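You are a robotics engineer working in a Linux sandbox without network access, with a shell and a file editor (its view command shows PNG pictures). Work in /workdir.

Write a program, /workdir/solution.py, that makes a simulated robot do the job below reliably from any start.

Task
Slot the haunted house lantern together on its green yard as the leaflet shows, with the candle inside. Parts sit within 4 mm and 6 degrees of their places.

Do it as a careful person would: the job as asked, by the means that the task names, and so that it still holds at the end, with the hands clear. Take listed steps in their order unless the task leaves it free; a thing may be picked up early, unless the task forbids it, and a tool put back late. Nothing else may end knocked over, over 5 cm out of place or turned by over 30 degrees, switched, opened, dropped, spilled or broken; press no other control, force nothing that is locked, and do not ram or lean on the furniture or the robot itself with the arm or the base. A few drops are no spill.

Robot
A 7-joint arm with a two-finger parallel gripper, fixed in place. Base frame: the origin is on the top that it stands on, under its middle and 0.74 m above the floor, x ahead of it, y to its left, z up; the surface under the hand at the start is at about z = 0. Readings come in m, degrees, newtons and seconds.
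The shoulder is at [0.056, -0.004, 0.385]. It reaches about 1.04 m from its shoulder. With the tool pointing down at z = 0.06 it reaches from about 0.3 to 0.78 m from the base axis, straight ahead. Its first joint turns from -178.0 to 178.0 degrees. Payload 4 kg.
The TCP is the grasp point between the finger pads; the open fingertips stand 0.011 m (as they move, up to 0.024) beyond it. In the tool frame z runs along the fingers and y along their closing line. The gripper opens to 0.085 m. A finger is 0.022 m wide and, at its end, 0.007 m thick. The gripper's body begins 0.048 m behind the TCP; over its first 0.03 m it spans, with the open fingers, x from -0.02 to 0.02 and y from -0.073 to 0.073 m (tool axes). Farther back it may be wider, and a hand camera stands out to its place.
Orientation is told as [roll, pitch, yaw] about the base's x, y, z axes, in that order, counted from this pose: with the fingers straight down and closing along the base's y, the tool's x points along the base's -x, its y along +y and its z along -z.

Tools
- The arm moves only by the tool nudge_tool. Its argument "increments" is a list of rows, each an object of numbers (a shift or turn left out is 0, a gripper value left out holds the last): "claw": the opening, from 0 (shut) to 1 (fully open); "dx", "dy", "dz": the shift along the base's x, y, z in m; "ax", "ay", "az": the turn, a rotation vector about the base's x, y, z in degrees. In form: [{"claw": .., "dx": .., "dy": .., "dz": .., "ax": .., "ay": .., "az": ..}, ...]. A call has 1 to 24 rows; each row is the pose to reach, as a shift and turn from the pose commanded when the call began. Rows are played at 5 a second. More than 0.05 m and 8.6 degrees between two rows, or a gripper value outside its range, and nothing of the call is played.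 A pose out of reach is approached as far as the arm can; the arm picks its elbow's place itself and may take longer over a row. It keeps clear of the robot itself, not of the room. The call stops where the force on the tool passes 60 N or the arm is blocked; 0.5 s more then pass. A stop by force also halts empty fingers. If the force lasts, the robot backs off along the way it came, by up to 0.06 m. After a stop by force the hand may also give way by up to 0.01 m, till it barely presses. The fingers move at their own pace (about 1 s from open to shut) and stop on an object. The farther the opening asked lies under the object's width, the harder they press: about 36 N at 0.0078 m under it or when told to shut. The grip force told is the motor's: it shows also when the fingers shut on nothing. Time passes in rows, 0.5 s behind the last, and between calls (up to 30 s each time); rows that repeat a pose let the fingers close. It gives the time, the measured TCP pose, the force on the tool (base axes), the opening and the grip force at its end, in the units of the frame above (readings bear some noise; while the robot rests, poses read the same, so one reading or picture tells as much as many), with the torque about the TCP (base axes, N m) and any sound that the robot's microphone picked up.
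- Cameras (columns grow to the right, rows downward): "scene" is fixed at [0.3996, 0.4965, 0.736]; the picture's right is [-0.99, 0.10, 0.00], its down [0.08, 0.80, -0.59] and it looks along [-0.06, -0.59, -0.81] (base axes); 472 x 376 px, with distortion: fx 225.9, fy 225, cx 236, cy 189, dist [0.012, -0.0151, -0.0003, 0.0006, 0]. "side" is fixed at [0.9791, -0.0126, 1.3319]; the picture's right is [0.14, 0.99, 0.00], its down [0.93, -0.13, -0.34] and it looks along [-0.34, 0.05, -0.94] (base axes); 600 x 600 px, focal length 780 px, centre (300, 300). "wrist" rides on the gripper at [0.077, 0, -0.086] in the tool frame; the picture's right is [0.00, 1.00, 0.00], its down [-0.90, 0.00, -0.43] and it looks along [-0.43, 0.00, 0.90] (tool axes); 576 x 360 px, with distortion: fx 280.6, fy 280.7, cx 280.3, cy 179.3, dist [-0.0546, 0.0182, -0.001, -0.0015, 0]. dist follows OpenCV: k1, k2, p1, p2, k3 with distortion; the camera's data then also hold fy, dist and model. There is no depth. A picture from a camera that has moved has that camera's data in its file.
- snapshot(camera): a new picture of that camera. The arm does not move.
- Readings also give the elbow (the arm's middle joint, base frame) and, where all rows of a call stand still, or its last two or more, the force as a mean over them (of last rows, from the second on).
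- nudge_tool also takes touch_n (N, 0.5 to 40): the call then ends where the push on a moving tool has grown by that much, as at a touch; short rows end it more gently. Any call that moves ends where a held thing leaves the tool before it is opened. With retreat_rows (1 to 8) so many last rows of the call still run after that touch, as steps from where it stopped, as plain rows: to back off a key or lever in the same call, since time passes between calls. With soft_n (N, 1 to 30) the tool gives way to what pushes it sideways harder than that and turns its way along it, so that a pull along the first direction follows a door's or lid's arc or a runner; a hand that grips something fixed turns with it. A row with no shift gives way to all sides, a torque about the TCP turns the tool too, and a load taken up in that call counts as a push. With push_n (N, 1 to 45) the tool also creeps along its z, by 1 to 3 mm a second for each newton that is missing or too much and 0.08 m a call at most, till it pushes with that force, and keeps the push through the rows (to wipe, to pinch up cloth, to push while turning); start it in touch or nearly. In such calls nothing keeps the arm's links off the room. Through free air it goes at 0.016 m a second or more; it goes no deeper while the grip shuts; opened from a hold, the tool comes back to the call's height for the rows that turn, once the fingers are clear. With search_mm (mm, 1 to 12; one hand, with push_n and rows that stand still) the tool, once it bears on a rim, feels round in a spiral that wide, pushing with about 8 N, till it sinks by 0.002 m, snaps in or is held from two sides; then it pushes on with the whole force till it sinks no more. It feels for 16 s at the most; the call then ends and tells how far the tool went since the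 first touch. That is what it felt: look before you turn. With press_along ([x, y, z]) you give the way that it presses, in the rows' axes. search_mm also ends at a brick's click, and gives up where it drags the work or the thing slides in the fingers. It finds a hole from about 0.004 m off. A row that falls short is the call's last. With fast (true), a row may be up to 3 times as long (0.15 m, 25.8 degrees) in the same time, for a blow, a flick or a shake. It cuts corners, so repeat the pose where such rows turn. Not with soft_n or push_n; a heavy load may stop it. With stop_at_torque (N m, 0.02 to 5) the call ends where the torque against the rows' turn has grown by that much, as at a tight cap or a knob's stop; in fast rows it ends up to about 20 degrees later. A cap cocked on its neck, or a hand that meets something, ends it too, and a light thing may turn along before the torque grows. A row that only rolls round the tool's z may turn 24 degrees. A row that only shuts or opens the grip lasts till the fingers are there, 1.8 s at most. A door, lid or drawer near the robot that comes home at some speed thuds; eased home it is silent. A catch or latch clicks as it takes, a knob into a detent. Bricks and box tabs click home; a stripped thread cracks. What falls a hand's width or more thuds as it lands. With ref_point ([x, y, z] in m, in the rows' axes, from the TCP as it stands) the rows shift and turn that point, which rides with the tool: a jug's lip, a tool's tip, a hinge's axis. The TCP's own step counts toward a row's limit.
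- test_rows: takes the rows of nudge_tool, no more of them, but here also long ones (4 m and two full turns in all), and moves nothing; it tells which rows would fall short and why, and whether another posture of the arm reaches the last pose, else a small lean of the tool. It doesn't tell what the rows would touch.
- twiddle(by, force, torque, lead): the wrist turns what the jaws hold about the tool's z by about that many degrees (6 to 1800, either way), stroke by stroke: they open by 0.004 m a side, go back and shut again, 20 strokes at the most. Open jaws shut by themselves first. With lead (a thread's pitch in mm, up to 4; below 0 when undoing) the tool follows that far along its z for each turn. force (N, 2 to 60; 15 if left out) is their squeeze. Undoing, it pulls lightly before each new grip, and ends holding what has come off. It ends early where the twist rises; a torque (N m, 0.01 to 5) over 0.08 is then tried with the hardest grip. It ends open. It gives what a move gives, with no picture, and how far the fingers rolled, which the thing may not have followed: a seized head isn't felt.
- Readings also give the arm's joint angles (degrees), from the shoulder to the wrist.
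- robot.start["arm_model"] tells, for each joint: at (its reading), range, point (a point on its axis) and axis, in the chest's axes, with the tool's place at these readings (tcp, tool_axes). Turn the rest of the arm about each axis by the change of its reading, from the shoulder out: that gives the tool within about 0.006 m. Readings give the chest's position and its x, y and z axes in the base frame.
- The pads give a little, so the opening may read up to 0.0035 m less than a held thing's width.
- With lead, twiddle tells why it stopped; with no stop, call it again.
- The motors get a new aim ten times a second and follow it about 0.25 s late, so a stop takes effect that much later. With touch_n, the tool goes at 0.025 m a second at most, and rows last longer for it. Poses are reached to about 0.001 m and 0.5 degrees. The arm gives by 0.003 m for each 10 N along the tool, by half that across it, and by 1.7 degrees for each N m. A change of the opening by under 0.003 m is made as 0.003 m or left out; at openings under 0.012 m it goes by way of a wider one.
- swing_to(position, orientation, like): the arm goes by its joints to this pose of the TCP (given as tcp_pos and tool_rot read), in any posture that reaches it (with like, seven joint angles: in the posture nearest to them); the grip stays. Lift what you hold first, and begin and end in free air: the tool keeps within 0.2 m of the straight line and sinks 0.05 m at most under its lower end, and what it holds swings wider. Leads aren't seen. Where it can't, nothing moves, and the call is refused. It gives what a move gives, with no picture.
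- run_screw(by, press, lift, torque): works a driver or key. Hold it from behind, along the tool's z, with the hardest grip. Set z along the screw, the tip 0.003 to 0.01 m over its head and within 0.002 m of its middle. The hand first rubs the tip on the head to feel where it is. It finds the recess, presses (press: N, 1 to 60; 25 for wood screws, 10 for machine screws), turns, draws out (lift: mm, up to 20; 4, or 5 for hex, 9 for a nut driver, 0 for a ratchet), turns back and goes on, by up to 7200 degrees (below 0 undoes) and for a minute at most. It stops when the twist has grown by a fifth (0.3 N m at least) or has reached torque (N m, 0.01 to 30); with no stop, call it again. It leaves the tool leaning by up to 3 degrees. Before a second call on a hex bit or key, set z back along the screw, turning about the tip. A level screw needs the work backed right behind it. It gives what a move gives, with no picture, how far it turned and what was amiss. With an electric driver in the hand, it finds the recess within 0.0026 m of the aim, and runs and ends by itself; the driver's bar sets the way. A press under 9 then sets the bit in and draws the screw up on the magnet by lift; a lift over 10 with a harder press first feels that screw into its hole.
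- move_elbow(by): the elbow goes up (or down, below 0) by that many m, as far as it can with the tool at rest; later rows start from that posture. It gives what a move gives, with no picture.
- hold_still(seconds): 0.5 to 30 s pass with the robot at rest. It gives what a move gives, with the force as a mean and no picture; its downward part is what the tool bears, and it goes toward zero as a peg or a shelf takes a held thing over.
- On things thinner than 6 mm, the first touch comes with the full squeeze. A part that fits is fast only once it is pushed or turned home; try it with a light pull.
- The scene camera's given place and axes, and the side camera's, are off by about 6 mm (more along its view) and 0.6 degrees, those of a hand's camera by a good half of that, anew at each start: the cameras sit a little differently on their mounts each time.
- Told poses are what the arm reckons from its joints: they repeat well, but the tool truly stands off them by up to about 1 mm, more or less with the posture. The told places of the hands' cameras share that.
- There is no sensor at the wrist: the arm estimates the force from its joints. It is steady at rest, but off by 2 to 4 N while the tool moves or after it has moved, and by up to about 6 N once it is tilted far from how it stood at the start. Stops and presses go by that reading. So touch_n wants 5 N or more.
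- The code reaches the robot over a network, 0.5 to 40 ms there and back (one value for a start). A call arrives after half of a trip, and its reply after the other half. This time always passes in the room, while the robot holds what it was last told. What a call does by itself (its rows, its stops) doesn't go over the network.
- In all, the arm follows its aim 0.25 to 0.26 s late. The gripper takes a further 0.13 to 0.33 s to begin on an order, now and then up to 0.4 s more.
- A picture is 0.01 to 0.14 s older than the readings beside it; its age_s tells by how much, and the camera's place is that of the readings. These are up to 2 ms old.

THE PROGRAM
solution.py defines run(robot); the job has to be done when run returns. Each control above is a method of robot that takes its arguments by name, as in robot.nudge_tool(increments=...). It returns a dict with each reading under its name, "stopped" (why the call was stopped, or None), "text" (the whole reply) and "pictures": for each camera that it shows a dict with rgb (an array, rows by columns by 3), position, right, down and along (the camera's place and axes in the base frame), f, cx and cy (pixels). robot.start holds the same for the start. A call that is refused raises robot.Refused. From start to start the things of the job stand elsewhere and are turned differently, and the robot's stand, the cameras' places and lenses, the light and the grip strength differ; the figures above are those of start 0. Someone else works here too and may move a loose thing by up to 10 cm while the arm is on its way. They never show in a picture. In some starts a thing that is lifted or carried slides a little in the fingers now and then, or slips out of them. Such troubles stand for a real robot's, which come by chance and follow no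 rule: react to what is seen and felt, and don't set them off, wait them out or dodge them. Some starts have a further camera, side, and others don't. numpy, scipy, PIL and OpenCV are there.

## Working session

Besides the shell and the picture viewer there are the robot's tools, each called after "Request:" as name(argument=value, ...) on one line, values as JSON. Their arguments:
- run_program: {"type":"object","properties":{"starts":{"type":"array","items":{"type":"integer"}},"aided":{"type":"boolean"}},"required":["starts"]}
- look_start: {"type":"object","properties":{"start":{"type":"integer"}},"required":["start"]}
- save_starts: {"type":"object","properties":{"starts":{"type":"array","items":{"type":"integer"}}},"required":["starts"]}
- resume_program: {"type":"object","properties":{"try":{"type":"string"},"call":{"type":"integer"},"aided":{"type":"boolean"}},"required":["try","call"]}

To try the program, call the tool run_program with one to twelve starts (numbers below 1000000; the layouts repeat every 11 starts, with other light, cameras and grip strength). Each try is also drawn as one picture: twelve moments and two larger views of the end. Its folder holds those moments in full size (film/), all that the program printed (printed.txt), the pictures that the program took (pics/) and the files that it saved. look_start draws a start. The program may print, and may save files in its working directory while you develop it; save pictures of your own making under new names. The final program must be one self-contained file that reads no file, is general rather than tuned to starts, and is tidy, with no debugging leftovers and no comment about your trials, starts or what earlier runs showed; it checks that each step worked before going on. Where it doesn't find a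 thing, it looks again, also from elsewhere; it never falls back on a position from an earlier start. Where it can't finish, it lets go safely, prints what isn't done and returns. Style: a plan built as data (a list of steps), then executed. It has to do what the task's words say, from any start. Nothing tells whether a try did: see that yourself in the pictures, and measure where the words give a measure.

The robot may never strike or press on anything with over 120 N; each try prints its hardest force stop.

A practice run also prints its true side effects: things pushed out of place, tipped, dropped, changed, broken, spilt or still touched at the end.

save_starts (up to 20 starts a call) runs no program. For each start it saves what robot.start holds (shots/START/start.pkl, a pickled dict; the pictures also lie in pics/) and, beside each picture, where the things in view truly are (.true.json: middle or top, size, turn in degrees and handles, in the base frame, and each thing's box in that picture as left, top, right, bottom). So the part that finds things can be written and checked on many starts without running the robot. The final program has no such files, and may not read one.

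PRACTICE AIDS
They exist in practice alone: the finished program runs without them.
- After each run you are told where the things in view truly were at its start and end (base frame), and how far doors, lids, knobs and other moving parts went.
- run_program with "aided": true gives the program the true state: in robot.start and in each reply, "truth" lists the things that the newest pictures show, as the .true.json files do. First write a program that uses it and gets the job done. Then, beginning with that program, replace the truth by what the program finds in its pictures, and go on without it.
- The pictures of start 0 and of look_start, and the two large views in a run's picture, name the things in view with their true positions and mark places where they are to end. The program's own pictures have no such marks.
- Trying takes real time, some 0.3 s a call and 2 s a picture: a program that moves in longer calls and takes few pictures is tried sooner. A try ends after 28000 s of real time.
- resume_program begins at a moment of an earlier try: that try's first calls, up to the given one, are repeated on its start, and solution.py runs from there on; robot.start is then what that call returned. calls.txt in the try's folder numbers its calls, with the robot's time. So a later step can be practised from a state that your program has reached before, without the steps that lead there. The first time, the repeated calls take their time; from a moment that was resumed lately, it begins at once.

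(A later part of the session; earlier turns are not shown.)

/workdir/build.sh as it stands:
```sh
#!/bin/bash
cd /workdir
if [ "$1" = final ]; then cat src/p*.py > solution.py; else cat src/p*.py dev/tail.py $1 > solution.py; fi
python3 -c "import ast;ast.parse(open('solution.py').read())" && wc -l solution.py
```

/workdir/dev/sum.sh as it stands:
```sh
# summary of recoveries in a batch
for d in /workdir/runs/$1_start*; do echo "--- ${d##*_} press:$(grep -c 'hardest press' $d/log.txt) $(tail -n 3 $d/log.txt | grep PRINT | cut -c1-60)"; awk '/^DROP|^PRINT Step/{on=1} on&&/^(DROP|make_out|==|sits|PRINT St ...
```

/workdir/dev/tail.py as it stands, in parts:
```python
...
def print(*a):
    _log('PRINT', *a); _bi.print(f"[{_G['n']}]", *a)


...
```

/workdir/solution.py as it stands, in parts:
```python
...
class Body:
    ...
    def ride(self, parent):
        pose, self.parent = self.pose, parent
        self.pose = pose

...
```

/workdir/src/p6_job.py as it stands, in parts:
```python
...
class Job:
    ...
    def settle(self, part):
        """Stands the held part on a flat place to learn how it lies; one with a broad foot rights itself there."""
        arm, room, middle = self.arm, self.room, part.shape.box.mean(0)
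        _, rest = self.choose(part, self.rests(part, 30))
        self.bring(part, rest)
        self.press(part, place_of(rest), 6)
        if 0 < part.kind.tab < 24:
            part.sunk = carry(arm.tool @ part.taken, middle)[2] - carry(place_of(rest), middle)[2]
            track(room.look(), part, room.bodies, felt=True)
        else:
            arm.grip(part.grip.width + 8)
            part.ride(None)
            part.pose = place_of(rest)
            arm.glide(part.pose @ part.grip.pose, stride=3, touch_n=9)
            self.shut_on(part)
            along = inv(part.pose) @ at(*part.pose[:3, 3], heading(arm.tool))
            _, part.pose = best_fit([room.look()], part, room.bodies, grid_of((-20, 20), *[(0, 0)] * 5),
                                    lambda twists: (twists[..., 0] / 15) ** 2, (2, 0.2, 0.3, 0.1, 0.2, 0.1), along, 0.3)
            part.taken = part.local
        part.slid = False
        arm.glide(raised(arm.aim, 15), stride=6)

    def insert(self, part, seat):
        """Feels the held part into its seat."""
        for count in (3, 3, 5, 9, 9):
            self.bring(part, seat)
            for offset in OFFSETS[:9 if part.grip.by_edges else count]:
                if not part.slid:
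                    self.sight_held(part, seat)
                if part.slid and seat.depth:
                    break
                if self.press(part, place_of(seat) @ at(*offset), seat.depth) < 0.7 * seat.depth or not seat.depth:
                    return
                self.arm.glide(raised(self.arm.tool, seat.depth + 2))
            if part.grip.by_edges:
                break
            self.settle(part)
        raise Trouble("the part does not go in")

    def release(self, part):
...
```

```bash
cd /workdir; ./build.sh final; bash dev/sum.sh 026 | cut -c1-420; grep -c Traceback runs/026_*/log.txt; awk 'length>120{print FILENAME": "FNR}' solution.py; grep -n "open(\|pickle\|truth\|_log\|print(" solution.py | cut -c1-140; md5sum solution.py
```

```text
1696 solution.py
--- start20 press:0 PRINT The lantern is built.

   candle 7 11;True [0.83 0.88 0.85]  [-0.1 -0.7 -0.9] tilt 0/0 ;grip w=36 seat yard True ;sits True;
   narrow wall 3 19;False [0.11 0.24 0.1 ]  [44.7 4.8 -3.2] tilt 90/77 ;False [0.16 0.02 0.06]  [-150.4 347.3 -91.3] tilt 90/79 ;True [0.85 0.94 0.94]  [ 0.7 -0. -0. ] tilt 90/90 ;PRINT Step 4, narrow wall: no grip was found that the hand has room for.;True [0.96 0.97 0.92]  [-0.1 0. -0.6] tilt 90/90 ;grip w=64 seat yard False ;PRINT Step 4, narrow wall: the part is not in the fingers.;True [0.98 0.91 0.93]  [ 0.1 -0
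   gravestone 11 21;True [0.56 0.35 0.78]  [ 0.2 -0.3 0.3] tilt 0/0 ;grip w=34 seat yard True ;sits True;

0
1647:                print(f"Step {step.number}, {step.kind}: {trouble}.")
1691:        print("The lantern is built.")
1694:        print(f"Stopped: {trouble}. Not in place: {', '.join(missing) or 'nothing, but the last check is not done'}.")
ca6f54af4a7014bd13fe8d34078846a7  solution.py
```

```bash
cd /workdir; python3 - <<'EOF'
def sub(p,a,b):
    s=open(p).read(); assert s.count(a)==1,(p,a,s.count(a)); open(p,'w').write(s.replace(a,b))
sub('src/p6_job.py','''                break
            self.settle(part)
''','''                break
            print(f"The {part.name} {'has slid in the fingers' if part.slid else 'does not go in'}; standing it down.")
            self.settle(part)
''')
sub('src/p5_room.py','''        part.ride(None)
        part.loose, last, middle''','''        print(f"The {part.name} is not where it should be; looking for it.")
        part.ride(None)
        part.loose, last, middle''')
EOF
./build.sh final; awk 'length>120{print FILENAME": "FNR}' solution.py; grep -n "#" solution.py | grep -v "# ----" | cut -c1-125 | grep -i "start\|try\|trial\|run\b\|debug\|todo"; md5sum solution.py; cd dev; OMP_NUM_THREADS=1 python3 fake.py 2 s | tail -1
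```

```text
1698 solution.py
7a913be36917a982f871684b96809e1d  solution.py
sim 719 cpu 57
```

Request:
run_program(starts=[52001,52002,52003,52004,52005,52006,52007,52008,52009,52010,52011], aided=false)

```text
start 52001: the program ran to its end; ended at 650 s after 290 calls; force stops 0; side effects: none; picture: runs/027_start52001/film.png
truly, at the start (base frame, m): lantern yard middle [0.362, 0.313, 0.011], turned 86.0 degrees; round-window wall middle [0.296, 0.1, 0.055], turned 91.0 degrees; narrow wall middle [0.299, -0.015, 0.055], turned 91.0 degrees; narrow wall middle [0.383, 0.666, 0.055], turned 91.0 degrees; door wall middle [0.36, 0.101, 0.055], turned 91.0 degrees; rooftop bat middle [0.424, 0.102, 0.035], turned 91.0 degrees; bare tree middle [0.317, 0.665, 0.069], turned 91.0 degrees; gravestone middle [0.448, 0.666, 0.036], turned 91.0 degrees; gravestone middle [0.427, -0.013, 0.036], turned 91.0 degrees; picket fence middle [0.363, -0.014, 0.034], turned 91.0 degrees; picket fence middle [0.488, 0.104, 0.034], turned 91.0 degrees; battery candle middle [0.49, 0.552, 0.05], turned 91.0 degrees; tower roof middle [0.355, 0.555, 0.06], turned 91.0 degrees; lantern leaflet middle [0.09, 0.364, 0.133], turned 96.0 degrees
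truly, at the end (base frame, m): lantern yard middle [0.362, 0.313, 0.011], turned 86.0 degrees; round-window wall middle [0.291, 0.317, 0.057], turned 86.0 degrees; narrow wall middle [0.324, 0.27, 0.057], turned 176.0 degrees; narrow wall middle [0.33, 0.36, 0.057], turned 176.0 degrees; door wall middle [0.363, 0.313, 0.057], turned 86.0 degrees; rooftop bat middle [0.327, 0.315, 0.194], turned 86.0 degrees; bare tree middle [0.328, 0.407, 0.071], turned -94.0 degrees; gravestone middle [0.371, 0.224, 0.038], turned 86.0 degrees; gravestone middle [0.305, 0.223, 0.038], turned 86.0 degrees; picket fence middle [0.444, 0.378, 0.036], turned 86.0 degrees; picket fence middle [0.435, 0.238, 0.036], turned 86.0 degrees; battery candle middle [0.327, 0.316, 0.036], turned 86.0 degrees; tower roof middle [0.327, 0.315, 0.139], turned 86.0 degrees; lantern leaflet middle [0.09, 0.364, 0.133], turned 96.0 degrees; lantern fittings board middle [0.415, 0.606, 0.01], turned 91.0 degrees; lantern parts board middle [0.394, 0.047, 0.01], turned 91.0 degrees
The lantern is built.

start 52002: the program ran to its end; ended at 786 s after 361 calls; force stops 0; side effects: none; picture: runs/027_start52002/film.png
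truly, at the start (base frame, m): lantern yard middle [0.523, 0.014, 0.011], turned 45.0 degrees; round-window wall middle [0.315, -0.085, 0.055], turned 43.0 degrees; narrow wall middle [0.231, -0.163, 0.055], turned 43.0 degrees; narrow wall middle [0.733, 0.268, 0.055], turned 50.0 degrees; door wall middle [0.359, -0.132, 0.055], turned 43.0 degrees; rooftop bat middle [0.402, -0.179, 0.035], turned 43.0 degrees; bare tree middle [0.683, 0.311, 0.069], turned 50.0 degrees; gravestone middle [0.783, 0.227, 0.036], turned 50.0 degrees; gravestone middle [0.318, -0.257, 0.036], turned 43.0 degrees; picket fence middle [0.275, -0.21, 0.034], turned 43.0 degrees; picket fence middle [0.446, -0.226, 0.034], turned 43.0 degrees; battery candle middle [0.741, 0.113, 0.05], turned 50.0 degrees; tower roof middle [0.64, 0.203, 0.06], turned 50.0 degrees; lantern leaflet middle [0.277, 0.22, 0.133], turned 39.0 degrees
truly, at the end (base frame, m): lantern yard middle [0.523, 0.014, 0.011], turned 45.0 degrees; round-window wall middle [0.473, 0.065, 0.057], turned 45.0 degrees; narrow wall middle [0.467, 0.007, 0.057], turned 135.0 degrees; narrow wall middle [0.531, 0.071, 0.057], turned 135.0 degrees; door wall middle [0.524, 0.014, 0.057], turned 45.0 degrees; rooftop bat middle [0.499, 0.039, 0.194], turned 45.0 degrees; bare tree middle [0.56, 0.107, 0.071], turned -135.0 degrees; gravestone middle [0.472, -0.058, 0.038], turned 45.0 degrees; gravestone middle [0.422, -0.017, 0.038], turned 45.0 degrees; picket fence middle [0.628, 0.008, 0.036], turned 45.0 degrees; picket fence middle [0.529, -0.091, 0.036], turned 45.0 degrees; battery candle middle [0.499, 0.039, 0.036], turned 44.0 degrees; tower roof middle [0.499, 0.039, 0.139], turned 45.0 degrees; lantern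 leaflet middle [0.277, 0.22, 0.133], turned 39.0 degrees; lantern parts board middle [0.341, -0.193, 0.01], turned 43.0 degrees
The round-window wall has slid in the fingers; standing it down.
The round-window wall has slid in the fingers; standing it down.
The narrow wall has slid in the fingers; standing it down.
The narrow wall has slid in the fingers; standing it down.
The narrow wall has slid in the fingers; standing it down.
The narrow wall has slid in the fingers; standing it down.
The lantern is built.

start 52003: the program ran to its end; ended at 603 s after 267 calls; force stops 0; side effects: none; picture: runs/027_start52003/film.png
truly, at the start (base frame, m): lantern yard middle [0.526, 0.034, 0.011], turned 51.0 degrees; round-window wall middle [0.302, -0.056, 0.055], turned 46.0 degrees; narrow wall middle [0.222, -0.139, 0.055], turned 46.0 degrees; narrow wall middle [0.745, 0.279, 0.055], turned 45.0 degrees; door wall middle [0.348, -0.1, 0.055], turned 46.0 degrees; rooftop bat middle [0.394, -0.144, 0.035], turned 46.0 degrees; bare tree middle [0.698, 0.326, 0.069], turned 45.0 degrees; gravestone middle [0.79, 0.233, 0.036], turned 45.0 degrees; gravestone middle [0.315, -0.227, 0.036], turned 46.0 degrees; picket fence middle [0.268, -0.183, 0.034], turned 46.0 degrees; picket fence middle [0.44, -0.188, 0.034], turned 46.0 degrees; battery candle middle [0.737, 0.124, 0.05], turned 45.0 degrees; tower roof middle [0.646, 0.223, 0.06], turned 45.0 degrees; lantern parts board middle [0.334, -0.162, 0.01], turned 46.0 degrees
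truly, at the end (base frame, m): lantern yard middle [0.526, 0.034, 0.011], turned 51.0 degrees; round-window wall middle [0.471, 0.078, 0.057], turned 51.0 degrees; narrow wall middle [0.471, 0.02, 0.057], turned -39.0 degrees; narrow wall middle [0.527, 0.091, 0.057], turned 141.0 degrees; door wall middle [0.527, 0.033, 0.057], turned 51.0 degrees; rooftop bat middle [0.499, 0.056, 0.194], turned 51.0 degrees; bare tree middle [0.553, 0.13, 0.071], turned -129.0 degrees; gravestone middle [0.483, -0.045, 0.038], turned 51.0 degrees; gravestone middle [0.429, -0.009, 0.038], turned 51.0 degrees; picket fence middle [0.631, 0.04, 0.036], turned 51.0 degrees; picket fence middle [0.544, -0.07, 0.036], turned 52.0 degrees; battery candle middle [0.5, 0.055, 0.036], turned 52.0 degrees; tower roof middle [0.499, 0.056, 0.139], turned 52.0 degrees; lantern parts board middle [0.334, -0.162, 0.01], turned 46.0 degrees; lantern leaflet middle [0.278, 0.234, 0.133], turned 43.0 degrees
The lantern is built.

start 52004: the simulator could not run this start; take another

start 52005: the program ran to its end; ended at 707 s after 335 calls; force stops 0; side effects: none; picture: runs/027_start52005/film.png
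truly, at the start (base frame, m): lantern yard middle [0.513, 0.036, 0.011], turned 56.0 degrees; round-window wall middle [0.298, -0.075, 0.055], turned 41.0 degrees; narrow wall middle [0.211, -0.15, 0.055], turned 41.0 degrees; narrow wall middle [0.745, 0.279, 0.055], turned 45.0 degrees; door wall middle [0.34, -0.123, 0.055], turned 41.0 degrees; rooftop bat middle [0.382, -0.171, 0.035], turned 41.0 degrees; bare tree middle [0.698, 0.326, 0.069], turned 45.0 degrees; gravestone middle [0.79, 0.233, 0.036], turned 45.0 degrees; gravestone middle [0.296, -0.247, 0.036], turned 41.0 degrees; picket fence middle [0.254, -0.198, 0.034], turned 41.0 degrees; picket fence middle [0.424, -0.219, 0.034], turned 41.0 degrees; battery candle middle [0.737, 0.124, 0.05], turned 45.0 degrees; tower roof middle [0.646, 0.223, 0.06], turned 45.0 degrees; lantern parts board middle [0.321, -0.183, 0.01], turned 41.0 degrees; lantern fittings board middle [0.724, 0.216, 0.01], turned 45.0 degrees; lantern leaflet middle [0.322, 0.285, 0.133], turned 58.0 degrees
truly, at the end (base frame, m): lantern yard middle [0.513, 0.036, 0.011], turned 56.0 degrees; round-window wall middle [0.455, 0.075, 0.057], turned 56.0 degrees; narrow wall middle [0.459, 0.017, 0.057], turned -34.0 degrees; narrow wall middle [0.51, 0.093, 0.057], turned 146.0 degrees; door wall middle [0.514, 0.035, 0.057], turned 56.0 degrees; rooftop bat middle [0.484, 0.055, 0.194], turned 56.0 degrees; bare tree middle [0.531, 0.134, 0.071], turned -123.0 degrees; gravestone middle [0.477, -0.046, 0.038], turned 56.0 degrees; gravestone middle [0.42, -0.015, 0.038], turned 57.0 degrees; picket fence middle [0.617, 0.05, 0.036], turned 57.0 degrees; picket fence middle [0.54, -0.066, 0.036], turned 57.0 degrees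; battery candle middle [0.484, 0.055, 0.036], turned 56.0 degrees; tower roof middle [0.484, 0.055, 0.139], turned 57.0 degrees; lantern parts board middle [0.321, -0.184, 0.01], turned 41.0 degrees; lantern leaflet middle [0.322, 0.285, 0.133], turned 58.0 degrees
The round-window wall has slid in the fingers; standing it down.
The door wall has slid in the fingers; standing it down.
The gravestone has slid in the fingers; standing it down.
The gravestone has slid in the fingers; standing it down.
The fence has slid in the fingers; standing it down.
The lantern is built.

start 52006: the program ran to its end; ended at 581 s after 260 calls; force stops 0; side effects: none; picture: runs/027_start52006/film.png
truly, at the start (base frame, m): lantern yard middle [0.527, 0.037, 0.011], turned 44.0 degrees; round-window wall middle [0.302, -0.079, 0.055], turned 48.0 degrees; narrow wall middle [0.226, -0.165, 0.055], turned 48.0 degrees; narrow wall middle [0.745, 0.279, 0.055], turned 45.0 degrees; door wall middle [0.35, -0.122, 0.055], turned 48.0 degrees; rooftop bat middle [0.398, -0.164, 0.035], turned 48.0 degrees; bare tree middle [0.698, 0.326, 0.069], turned 45.0 degrees; gravestone middle [0.79, 0.233, 0.036], turned 45.0 degrees; gravestone middle [0.322, -0.25, 0.036], turned 48.0 degrees; picket fence middle [0.274, -0.208, 0.034], turned 48.0 degrees; picket fence middle [0.446, -0.207, 0.034], turned 48.0 degrees; battery candle middle [0.737, 0.124, 0.05], turned 45.0 degrees; tower roof middle [0.646, 0.223, 0.06], turned 45.0 degrees; lantern leaflet middle [0.285, 0.23, 0.133], turned 54.0 degrees; lantern fittings board middle [0.724, 0.216, 0.01], turned 45.0 degrees
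truly, at the end (base frame, m): lantern yard middle [0.527, 0.037, 0.011], turned 44.0 degrees; round-window wall middle [0.478, 0.087, 0.057], turned 44.0 degrees; narrow wall middle [0.471, 0.03, 0.057], turned 134.0 degrees; narrow wall middle [0.535, 0.093, 0.057], turned 134.0 degrees; door wall middle [0.528, 0.036, 0.057], turned 44.0 degrees; rooftop bat middle [0.504, 0.062, 0.194], turned 45.0 degrees; bare tree middle [0.565, 0.129, 0.071], turned -136.0 degrees; gravestone middle [0.475, -0.036, 0.038], turned 44.0 degrees; gravestone middle [0.425, 0.006, 0.038], turned 44.0 degrees; picket fence middle [0.632, 0.03, 0.036], turned 44.0 degrees; picket fence middle [0.532, -0.068, 0.036], turned 44.0 degrees; battery candle middle [0.503, 0.062, 0.036], turned 44.0 degrees; tower roof middle [0.503, 0.062, 0.139], turned 45.0 degrees; lantern leaflet middle [0.285, 0.23, 0.133], turned 54.0 degrees; lantern parts board middle [0.338, -0.184, 0.01], turned 48.0 degrees
The lantern is built.

start 52007: the program ran to its end; ended at 609 s after 274 calls; force stops 0; side effects: none; picture: runs/027_start52007/film.png
truly, at the start (base frame, m): lantern yard middle [0.441, 0.019, 0.011], turned 44.0 degrees; round-window wall middle [0.261, -0.126, 0.055], turned 49.0 degrees; narrow wall middle [0.185, -0.212, 0.055], turned 49.0 degrees; narrow wall middle [0.716, 0.252, 0.055], turned 57.0 degrees; door wall middle [0.309, -0.168, 0.055], turned 49.0 degrees; rooftop bat middle [0.357, -0.21, 0.035], turned 49.0 degrees; bare tree middle [0.661, 0.288, 0.069], turned 57.0 degrees; gravestone middle [0.771, 0.217, 0.036], turned 57.0 degrees; gravestone middle [0.281, -0.297, 0.036], turned 49.0 degrees; picket fence middle [0.233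, -0.254, 0.034], turned 49.0 degrees; picket fence middle [0.405, -0.252, 0.034], turned 49.0 degrees; battery candle middle [0.742, 0.098, 0.05], turned 57.0 degrees; tower roof middle [0.631, 0.176, 0.06], turned 57.0 degrees; lantern leaflet middle [0.283, 0.251, 0.133], turned 33.0 degrees; lantern fittings board middle [0.709, 0.185, 0.01], turned 57.0 degrees
truly, at the end (base frame, m): lantern yard middle [0.441, 0.019, 0.011], turned 44.0 degrees; round-window wall middle [0.392, 0.07, 0.057], turned 44.0 degrees; narrow wall middle [0.384, 0.013, 0.057], turned 134.0 degrees; narrow wall middle [0.449, 0.075, 0.057], turned 133.0 degrees; door wall middle [0.442, 0.018, 0.057], turned 44.0 degrees; rooftop bat middle [0.416, 0.044, 0.194], turned 44.0 degrees; bare tree middle [0.48, 0.111, 0.071], turned -136.0 degrees; gravestone middle [0.388, -0.053, 0.038], turned 44.0 degrees; gravestone middle [0.338, -0.01, 0.038], turned 44.0 degrees; picket fence middle [0.545, 0.011, 0.036], turned 44.0 degrees; picket fence middle [0.444, -0.086, 0.036], turned 44.0 degrees; battery candle middle [0.417, 0.044, 0.036], turned 43.0 degrees; tower roof middle [0.416, 0.044, 0.139], turned 44.0 degrees; lantern leaflet middle [0.283, 0.251, 0.133], turned 33.0 degrees; lantern parts board middle [0.298, -0.23, 0.01], turned 49.0 degrees
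The gravestone has slid in the fingers; standing it down.
The lantern is built.

start 52008: the program ran to its end; ended at 647 s after 292 calls; force stops 0; side effects: none; picture: runs/027_start52008/film.png
truly, at the start (base frame, m): lantern yard middle [0.488, 0.067, 0.011], turned 46.0 degrees; round-window wall middle [0.272, -0.036, 0.055], turned 44.0 degrees; narrow wall middle [0.19, -0.115, 0.055], turned 44.0 degrees; narrow wall middle [0.709, 0.315, 0.055], turned 45.0 degrees; door wall middle [0.317, -0.082, 0.055], turned 44.0 degrees; rooftop bat middle [0.361, -0.128, 0.035], turned 44.0 degrees; bare tree middle [0.663, 0.361, 0.069], turned 45.0 degrees; gravestone middle [0.755, 0.269, 0.036], turned 45.0 degrees; gravestone middle [0.278, -0.208, 0.036], turned 44.0 degrees; picket fence middle [0.234, -0.162, 0.034], turned 44.0 degrees; picket fence middle [0.405, -0.174, 0.034], turned 44.0 degrees; battery candle middle [0.702, 0.159, 0.05], turned 45.0 degrees; tower roof middle [0.61, 0.258, 0.06], turned 45.0 degrees; lantern leaflet middle [0.257, 0.297, 0.133], turned 56.0 degrees; lantern fittings board middle [0.689, 0.251, 0.01], turned 45.0 degrees
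truly, at the end (base frame, m): lantern yard middle [0.488, 0.067, 0.011], turned 46.0 degrees; round-window wall middle [0.437, 0.116, 0.057], turned 46.0 degrees; narrow wall middle [0.432, 0.058, 0.057], turned -43.0 degrees; narrow wall middle [0.494, 0.123, 0.057], turned 136.0 degrees; door wall middle [0.489, 0.066, 0.057], turned 46.0 degrees; rooftop bat middle [0.464, 0.091, 0.194], turned 47.0 degrees; bare tree middle [0.523, 0.161, 0.071], turned -134.0 degrees; gravestone middle [0.438, -0.007, 0.038], turned 47.0 degrees; gravestone middle [0.387, 0.033, 0.038], turned 46.0 degrees; picket fence middle [0.593, 0.063, 0.036], turned 46.0 degrees; picket fence middle [0.496, -0.038, 0.036], turned 46.0 degrees; battery candle middle [0.464, 0.091, 0.036], turned 55.0 degrees; tower roof middle [0.464, 0.091, 0.139], turned 47.0 degrees; lantern fittings board middle [0.689, 0.251, 0.01], turned 45.0 degrees; lantern leaflet middle [0.257, 0.297, 0.133], turned 56.0 degrees
The narrow wall has slid in the fingers; standing it down.
The narrow wall has slid in the fingers; standing it down.
The lantern is built.

start 52009: the program ran to its end; ended at 681 s after 299 calls; force stops 0; side effects: none; picture: runs/027_start52009/film.png
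truly, at the start (base frame, m): lantern yard middle [0.523, 0.014, 0.011], turned 45.0 degrees; round-window wall middle [0.309, -0.076, 0.055], turned 48.0 degrees; narrow wall middle [0.232, -0.162, 0.055], turned 48.0 degrees; narrow wall middle [0.738, 0.269, 0.055], turned 39.0 degrees; door wall middle [0.356, -0.119, 0.055], turned 48.0 degrees; rooftop bat middle [0.404, -0.161, 0.035], turned 48.0 degrees; bare tree middle [0.696, 0.32, 0.069], turned 39.0 degrees; gravestone middle [0.779, 0.218, 0.036], turned 39.0 degrees; gravestone middle [0.327, -0.247, 0.036], turned 48.0 degrees; picket fence middle [0.28, -0.204, 0.034], turned 48.0 degrees; picket fence middle [0.452, -0.204, 0.034], turned 48.0 degrees; battery candle middle [0.716, 0.114, 0.05], turned 39.0 degrees; tower roof middle [0.634, 0.222, 0.06], turned 39.0 degrees; lantern leaflet middle [0.289, 0.238, 0.133], turned 35.0 degrees; lantern fittings board middle [0.711, 0.207, 0.01], turned 39.0 degrees
truly, at the end (base frame, m): lantern yard middle [0.523, 0.014, 0.011], turned 45.0 degrees; round-window wall middle [0.473, 0.065, 0.057], turned 45.0 degrees; narrow wall middle [0.467, 0.007, 0.057], turned 135.0 degrees; narrow wall middle [0.531, 0.071, 0.057], turned 135.0 degrees; door wall middle [0.524, 0.013, 0.057], turned 45.0 degrees; rooftop bat middle [0.499, 0.039, 0.194], turned 45.0 degrees; bare tree middle [0.56, 0.108, 0.071], turned -135.0 degrees; gravestone middle [0.472, -0.058, 0.038], turned 45.0 degrees; gravestone middle [0.422, -0.016, 0.038], turned 45.0 degrees; picket fence middle [0.628, 0.008, 0.036], turned 45.0 degrees; picket fence middle [0.529, -0.091, 0.036], turned 45.0 degrees; battery candle middle [0.499, 0.039, 0.036], turned 46.0 degrees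; tower roof middle [0.499, 0.039, 0.139], turned 45.0 degrees; lantern fittings board middle [0.711, 0.207, 0.01], turned 39.0 degrees; lantern leaflet middle [0.289, 0.238, 0.133], turned 35.0 degrees
The narrow wall has slid in the fingers; standing it down.
The narrow wall has slid in the fingers; standing it down.
The lantern is built.

start 52010: the program ran to its end; ended at 615 s after 265 calls; force stops 0; side effects: none; picture: runs/027_start52010/film.png
truly, at the start (base frame, m): lantern yard middle [0.41, 0.33, 0.011], turned 90.0 degrees; round-window wall middle [0.334, 0.12, 0.055], turned 89.0 degrees; narrow wall middle [0.331, 0.005, 0.055], turned 89.0 degrees; narrow wall middle [0.383, 0.664, 0.055], turned 83.0 degrees; door wall middle [0.398, 0.118, 0.055], turned 89.0 degrees; rooftop bat middle [0.462, 0.117, 0.035], turned 89.0 degrees; bare tree middle [0.318, 0.672, 0.069], turned 83.0 degrees; gravestone middle [0.448, 0.657, 0.036], turned 83.0 degrees; gravestone middle [0.459, 0.002, 0.036], turned 89.0 degrees; picket fence middle [0.395, 0.003, 0.034], turned 89.0 degrees; picket fence middle [0.526, 0.115, 0.034], turned 89.0 degrees; battery candle middle [0.474, 0.538, 0.05], turned 83.0 degrees; tower roof middle [0.341, 0.558, 0.06], turned 83.0 degrees; lantern parts board middle [0.429, 0.063, 0.01], turned 89.0 degrees
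truly, at the end (base frame, m): lantern yard middle [0.41, 0.33, 0.011], turned 90.0 degrees; round-window wall middle [0.339, 0.33, 0.057], turned 90.0 degrees; narrow wall middle [0.375, 0.285, 0.057], turned -180.0 degrees; narrow wall middle [0.375, 0.375, 0.057], turned 180.0 degrees; door wall middle [0.411, 0.33, 0.057], turned 90.0 degrees; rooftop bat middle [0.376, 0.331, 0.194], turned 90.0 degrees; bare tree middle [0.37, 0.422, 0.071], turned -90.0 degrees; gravestone middle [0.425, 0.242, 0.038], turned 90.0 degrees; gravestone middle [0.36, 0.236, 0.038], turned 90.0 degrees; picket fence middle [0.488, 0.4, 0.036], turned 90.0 degrees; picket fence middle [0.488, 0.26, 0.036], turned 90.0 degrees; battery candle middle [0.376, 0.33, 0.036], turned 91.0 degrees; tower roof middle [0.376, 0.33, 0.139], turned 90.0 degrees; lantern fittings board middle [0.407, 0.602, 0.01], turned 83.0 degrees; lantern leaflet middle [0.083, 0.383, 0.133], turned 104.0 degrees; lantern parts board middle [0.429, 0.063, 0.01], turned 89.0 degrees
Stopped: the arm fell short of where it was sent. Not in place: nothing, but the last check is not done.

start 52011: the program ran to its end; ended at 669 s after 301 calls; force stops 0; side effects: none; picture: runs/027_start52011/film.png
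truly, at the start (base frame, m): lantern yard middle [0.476, -0.033, 0.011], turned 50.0 degrees; round-window wall middle [0.247, -0.106, 0.055], turned 44.0 degrees; narrow wall middle [0.165, -0.186, 0.055], turned 44.0 degrees; narrow wall middle [0.705, 0.237, 0.055], turned 48.0 degrees; door wall middle [0.292, -0.152, 0.055], turned 44.0 degrees; rooftop bat middle [0.337, -0.197, 0.035], turned 44.0 degrees; bare tree middle [0.656, 0.281, 0.069], turned 48.0 degrees; gravestone middle [0.754, 0.194, 0.036], turned 48.0 degrees; gravestone middle [0.254, -0.278, 0.036], turned 44.0 degrees; picket fence middle [0.21, -0.232, 0.034], turned 44.0 degrees; picket fence middle [0.381, -0.243, 0.034], turned 44.0 degrees; battery candle middle [0.707, 0.082, 0.05], turned 48.0 degrees; tower roof middle [0.609, 0.175, 0.06], turned 48.0 degrees; lantern leaflet middle [0.276, 0.244, 0.133], turned 36.0 degrees
truly, at the end (base frame, m): lantern yard middle [0.476, -0.033, 0.011], turned 50.0 degrees; round-window wall middle [0.422, 0.013, 0.057], turned 50.0 degrees; narrow wall middle [0.42, -0.045, 0.057], turned 139.0 degrees; narrow wall middle [0.478, 0.024, 0.057], turned 139.0 degrees; door wall middle [0.477, -0.034, 0.057], turned 50.0 degrees; rooftop bat middle [0.45, -0.01, 0.194], turned 50.0 degrees; bare tree middle [0.505, 0.063, 0.071], turned -130.0 degrees; gravestone middle [0.43, -0.109, 0.038], turned 49.0 degrees; gravestone middle [0.377, -0.072, 0.038], turned 50.0 degrees; picket fence middle [0.58, -0.031, 0.036], turned 50.0 degrees; picket fence middle [0.49, -0.137, 0.036], turned 50.0 degrees; battery candle middle [0.45, -0.01, 0.036], turned 49.0 degrees; tower roof middle [0.45, -0.01, 0.139], turned 50.0 degrees; lantern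 parts board middle [0.276, -0.213, 0.01], turned 44.0 degrees; lantern leaflet middle [0.276, 0.244, 0.133], turned 36.0 degrees
The gravestone has slid in the fingers; standing it down.
The gravestone has slid in the fingers; standing it down.
The lantern is built.
```

```bash
cd /workdir; md5sum solution.py; ls runs | tail -15; ls runs/027_start52010; tail -30 runs/027_start52010/calls.txt | cut -c1-220; cat runs/027_start52010/printed.txt
```

```text
7a913be36917a982f871684b96809e1d  solution.py
025_start1003
025_start18
025_start23
025_start260447
026_start20
027_start52001
027_start52002
027_start52003
027_start52005
027_start52006
027_start52007
027_start52008
027_start52009
027_start52010
027_start52011
calls.txt
film
film.png
pics
printed.txt
solution.py
236 545.6 s nudge_tool
237 547.3 s nudge_tool
238 551.9 s nudge_tool
239 551.9 s snapshot
240 555.5 s nudge_tool
241 559.7 s nudge_tool
242 559.7 s snapshot
243 563.4 s nudge_tool
244 565.0 s nudge_tool
245 566.5 s nudge_tool
246 571.1 s nudge_tool
247 572.6 s nudge_tool
248 572.7 s snapshot
249 576.0 s nudge_tool
250 576.0 s snapshot
251 579.7 s nudge_tool
252 584.2 s nudge_tool
253 585.7 s nudge_tool
254 587.0 s nudge_tool
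255 588.8 s nudge_tool
256 592.4 s nudge_tool
257 592.4 s snapshot
258 596.7 s nudge_tool
259 596.7 s snapshot
260 602.5 s nudge_tool
261 605.6 s nudge_tool
262 605.6 s snapshot
263 611.9 s nudge_tool
264 614.3 s nudge_tool
265 615.2 s nudge_tool
Stopped: the arm fell short of where it was sent. Not in place: nothing, but the last check is not done.
```

```bash
cd /workdir; cat src/p5_room.py
```

```text
# ---------------------------------------------------------------- what is known of the room

CEILING = 290.0     # where nothing has been seen, things may stand this high
ON_LEVEL = np.array([20, 20, 0.02, 0.005, 0.005, 10])


def hand_points(opening):
    return np.vstack([hand_shape(int(round(opening))).skin, CAMERA_HOUSING.skin])


def between_pads(opening):
    return grid_of((-2, 2), (-8, 8), (-6, 0)) * (5.5, opening / 16, 6) + (0, 0, fingertip(opening))


class Skyline:
    """How high things stand over each place of the table."""
    CELL, HALF = 10.0, 120

    def __init__(self, bodies):
        self.seen = np.zeros((2 * self.HALF + 1,) * 2, np.float32)
        for body in bodies:
            points = carry(body.pose, body.shape.skin)
            np.maximum.at(self.seen, self.cells(points), points[:, 2])
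        away = cv2.distanceTransform((self.seen == 0).astype(np.uint8), cv2.DIST_L2, 5)
        self.unseen = CEILING * ramp(away, 45 / self.CELL, 135 / self.CELL)
        self.heights = np.maximum(cv2.dilate(self.seen, np.ones((5, 5), np.uint8)) + 18, self.unseen)

    def cells(self, points):
        return tuple(np.clip(np.round(points[:, :2] / self.CELL).astype(int) + self.HALF, 0, 2 * self.HALF).T)

    def lift(self, points, heights=None):
        """How far the points have to be raised to pass over everything."""
        return float(np.max((self.heights if heights is None else heights)[self.cells(points)] - points[:, 2]))


def clearance(points, bodies, enough=20.0):
    """The least distance from the points to the bodies and the table."""
    least = min(enough, points[:, 2].min())
    for body in bodies:
        local = carry(inv(body.pose), points)
        local = local[((local > body.shape.box[0] - least) & (local < body.shape.box[1] + least)).all(1)
                      if least > 0 else ((local > body.shape.box[0]) & (local < body.shape.box[1])).all(1)]
        if len(local):
            least = min(least, float(body.shape.distance(local).min()))
    return least


class Room:
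    """Finds things with the cameras and takes the hand about among them."""

    def __init__(self, arm):
        self.arm, self.bodies, self.held = arm, [], None
        self.mount = Body("mount", None, inv(arm.tool) @ told_pose(arm.robot.start["pictures"]["wrist"]))
        self.doubt = 16.0     # how far the hand camera may stand from where it is taken to be
        self.fixed_cameras = [name for name in arm.robot.start["pictures"] if name != "wrist"]

    def others(self, body):
        return [other for other in self.bodies if other is not body]

    def skyline(self):
        return Skyline(self.others(self.held))

    def load(self):
        """Points all over the hand and what it holds, in the tool frame."""
        held = [carry(self.held.local, self.held.shape.skin)] if self.held else []
        return np.vstack([hand_points(self.arm.opening)] + held)

    def rise(self, margin):
        """Takes the hand straight up until it is that much above everything."""
        arm = self.arm
        if arm.tool[2, 3] < CEILING + margin:
            arm.glide(arm.reach.pulled_in(raised(arm.aim, CEILING + margin - arm.tool[2, 3])), stride=20, touch_n=20)

    def unwind(self):
        """Rises high and takes the arm into its usual posture, with the tool upright."""
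        arm = self.arm
        self.rise(130)
        if arm.tool[2, 3] > CEILING + 60:
            arm.swing(arm.reach.pulled_in(at(*arm.tool[:3, 3], arm.reach.bearing(arm.tool) + 130) @ DOWN))

    def travel(self, goal):
        """Goes up, over everything and down to the goal."""
        if self.arm.cramped:
            self.unwind()
        skyline, load = self.skyline(), self.load()
        way = self.arm.reach.way(self.arm.aim, goal)
        needs = np.array([pose[2, 3] + max(skyline.lift(carry(pose, load)), 0) for pose in way])
        needs = np.max([needs, np.r_[needs[1:], 0], np.r_[0, needs[:-1]]], 0)
        heights = np.minimum(np.maximum.accumulate(needs), np.maximum.accumulate(needs[::-1])[::-1])
        way = [self.arm.reach.pulled_in(raised(pose, height - pose[2, 3])) for pose, height in zip(way, heights)]
        low = way[-1][2, 3] > goal[2, 3] + 15
        if not self.arm.glide(*way, *[goal] * (not low)) or low and not self.arm.glide(goal, stride=5, touch_n=12):
            raise Trouble(self.arm.reply["stopped"] or "the arm fell short of where it was sent")

    def look(self):
        picture = self.arm.robot.snapshot(camera="wrist")["pictures"]["wrist"]
        return View(picture, self.mount, self.arm.tool, self.arm.opening)

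    def look_from_afar(self):
        return [View(self.arm.robot.snapshot(camera=name)["pictures"][name]) for name in self.fixed_cameras]

    def vantage(self, point, distance, yaw=None, lean=10, drawback=lambda eye: 0):
        """A free pose from which the hand camera looks at the point, with about that yaw and lean."""
        skyline, load, options = self.skyline(), self.load()[::5], []
        yaw = heading(self.arm.tool) if yaw is None else yaw
        for turn, tilt in itertools.product(range(-180, 180, 30), range(-40, 41, 10)):
            pose = at(yaw=yaw + turn) @ turned(0, tilt, 0) @ DOWN
            pose = at(*point - carry(pose @ self.mount.pose, distance * unit(np.array([0, -0.2, 1])))) @ pose
            lift = max(skyline.lift(carry(pose, load)), 0)
            pulled = self.arm.reach.pulled_in(raised(pose, lift))
            if self.arm.reach.slack(pulled) > -1:
                options.append((abs(turn) / 60 + abs(tilt - lean) / 15 + norm(gap(pose, pulled)[0]) / 30, pulled))
        if not options:
            raise Trouble("no pose within reach looks at that place")
        return cheapest(options, lambda pose: drawback((pose @ self.mount.pose)[:3, 3]))[1]

    def look_at(self, point, distance, **wishes):
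        self.travel(self.vantage(np.asarray(point), distance, **wishes))
        return self.look()

    def look_closely(self, part, earlier):
        """A view that shows much of the part, from another side than the earlier ones."""
        def drawback(eye):
            ray = unit(eye - part.middle)
            hidden = [body.shape.hides(carry(inv(body.pose), eye), carry(inv(body.pose), points))
                      for body in self.others(part)]
            edge_on = max(0.45 - abs(ray @ part.pose[:3, 1]), 0) if part.kind.tab else 0
            alike = max([ray @ unit(view.camera[:3, 3] - part.middle) - 0.75 for view in earlier] + [0])
            return 8 * np.any(hidden, 0).mean() + 20 * edge_on + 25 * alike

        points = carry(part.pose, thinned(part.shape.skin, 60))
        view = self.look_at(part.middle, 220, lean=-10, drawback=drawback)
        if part.parent:
            self.recognise(view, part.ground)
        return view

    def backing(self, view, body):
        return view.support(riders(body, self.bodies), self.bodies)

    def recognise(self, view, body, radius=130):
        """Fits a body on its level to the view, where it was or else nearby; tells whether it is there."""
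        def fitted(pose, spans):
            body.pose = pose
            align(view, body, self.bodies, np.add(spans, (0, 0, self.doubt, 0, 0, 0)), body.axes)
            refine([view], body, self.bodies, ON_LEVEL + self.doubt * np.array([0, 0, 1, 0.05, 0.05, 0]), body.axes)
            return self.backing(view, body), body.pose

        before = body.pose
        score, pose = fitted(before, (4, 4, 0, 0, 0, 1.5))
        if score < 0.6:
            body.pose = before
            guesses = sweep([view], body, self.bodies, before[:2, 3], radius, 4)
            score, pose = max([(score, pose)] + [fitted(guess, (6, 6, 0, 0, 0, 4)) for guess in guesses], key=FIRST)
        body.pose = pose if score > 0.45 else before
        return score > 0.45

    def measure(self, part):
        """Measures the part close to where it is taken to be, from up to three sides; tells whether it is there.

        One view says little about depth, so a part that seems to be off is measured from a second side as well.
        """
        views, clear, expected = [], [], part.local
        for _ in range(3):
            views.append(self.look_closely(part, views))
            before = part.local
            align(views[-1], part, self.bodies, (2, 0, 6, 0, 4, 0))
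            refine(clear + views[-1:], part, self.bodies, (2, 0.7, 4, 1, 3, 1.5))
            if self.backing(views[-1], part) < 0.45:
                part.local = before
            elif clear or part.astray(part.parent.pose @ expected) < 0.5:
                return True
            else:
                clear.append(views[-1])
        return bool(clear)

    def make_out(self, views, part, centre):
        """Fits a part that may lie anyhow near the centre to the views; tells whether they bear it out.

        Where they leave a doubt, two close looks decide.
        """
        def misfit():
            """By how much the part floats or is sunk into other things, and much more if it has the wrong colour."""
            apart = clearance(carry(part.pose, part.shape.skin), pierced)
            return max(apart - 5, -2 - apart, 0) + 10 * (max(view.coating(part, self.bodies) for view in views) < 0.12)

        def fitted(pose):
            part.pose = pose
            refine(views, part, self.bodies, (6, 6, 6, 8, 8, 8), part.axes, reaches=(5, 4, 3, 2, 1.5))
            return sum(view.agreement(part, self.bodies) for view in views) - 10 * misfit(), part.pose

        def borne(views):
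            return np.mean([self.backing(view, part) for view in views]) * (misfit() < 2)

        pierced = [Body(body.name, body.shape.pierced, body.pose) for body in self.others(part)]
        part.pose = max(map(fitted, [part.pose] + rummage(views, part, self.others(part), centre)), key=FIRST)[1]
        nearby = [part.pose @ part.axes @ twisted(12 * way * axis) @ inv(part.axes)
                  for axis in np.eye(6)[3:] for way in (-1, 1)]
        part.pose = max(map(fitted, [part.pose] + nearby), key=FIRST)[1]
        if not 0.38 < borne(views) < 0.55:
            return borne(views) >= 0.55
        close = []
        for _ in range(2):
            close.append(self.look_closely(part, close))
        refine(views + close, part, self.bodies, (3, 3, 3, 4, 4, 4), part.axes)
        return borne(close) > 0.6

    def find(self, part):
        """Looks for a part that may have moved: where it should be, then all round that place, then farther off."""
        if part.parent and self.measure(part):
            part.lost = False
            return
        print(f"The {part.name} is not where it should be; looking for it.")
        part.ride(None)
        part.loose, last, middle = True, part.pose, part.middle
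        for aside in [(0, 0, 0)] + [carry(at(yaw=turn), (170, 0, 0)) for turn in range(0, 360, 72)]:
            centre, yaw = np.r_[(middle + aside)[:2], 40], heading(self.arm.tool)
            views = [self.look_at(centre, 370, yaw=yaw + turn, lean=-15) for turn in (0, 120, 240)]
            for ground in [body for body in self.bodies if body.shape in (YARD, *BOARDS.values())]:
                view = max(views, key=lambda view: view.shows(ground.edges[:, 0]).sum())
                if view.shows(ground.edges[:, 0]).mean() > 0.5:
                    self.recognise(view, ground)
            if self.make_out(views, part, centre):
                part.turn_like(last)
                part.lost = False
                return
            part.pose = last
        raise Trouble(f"the {part.name} is not to be seen")

    def hunt(self, body, spots):
        """Looks the table over from one spot after another until a close look confirms the body."""
        family = riders(body, self.bodies)
        views = self.look_from_afar()
        for spot in spots:
            self.bodies = [other for other in self.bodies if other not in family]
            views.append(self.look_at(np.r_[spot, 0], 480))
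            for guess in sweep(views[-1:] * 2 + views, body, family, (350, 0), 750, 10, count=2):
                body.pose = guess
                self.bodies = [other for other in self.bodies if other not in family]
                view = self.look_at(guess[:3, 3], 380)
                self.bodies += family
                if self.recognise(view, body):
                    return
        raise Trouble(f"the {body.name} is not to be seen")

    def calibrate(self, yard):
        """Finds the hand camera's true place on the hand from pictures of the yard from several sides."""
        views = []
        first = min(heading(yard.pose) + np.array([90, 270]),
                    key=lambda yaw: abs(wrapped(yaw - self.arm.reach.bearing(self.arm.tool) - 90)))
        for turn, aside, lean, distance in ((0, 90, 10, 330), (0, -90, -10, 260), (90, 0, -20, 250),
                                            (180, -90, 30, 300), (180, 90, 0, 260)):
            views.append(self.look_at(carry(yard.pose, (aside, 0, 0)), distance, yaw=first + turn, lean=lean))
            yard.pose = at(*yard.pose[:2, 3], YARD_TOP, heading(yard.pose))
            refine(views, yard, self.bodies, (20, 20, 0.3, 0.005, 0.005, 10), mount=self.mount,
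                   reaches=(10, 6, 4, 2.5, 1.5))
        if min(self.backing(view, yard) for view in views) > 0.6:
            self.doubt = 0.0
        return not self.doubt
```

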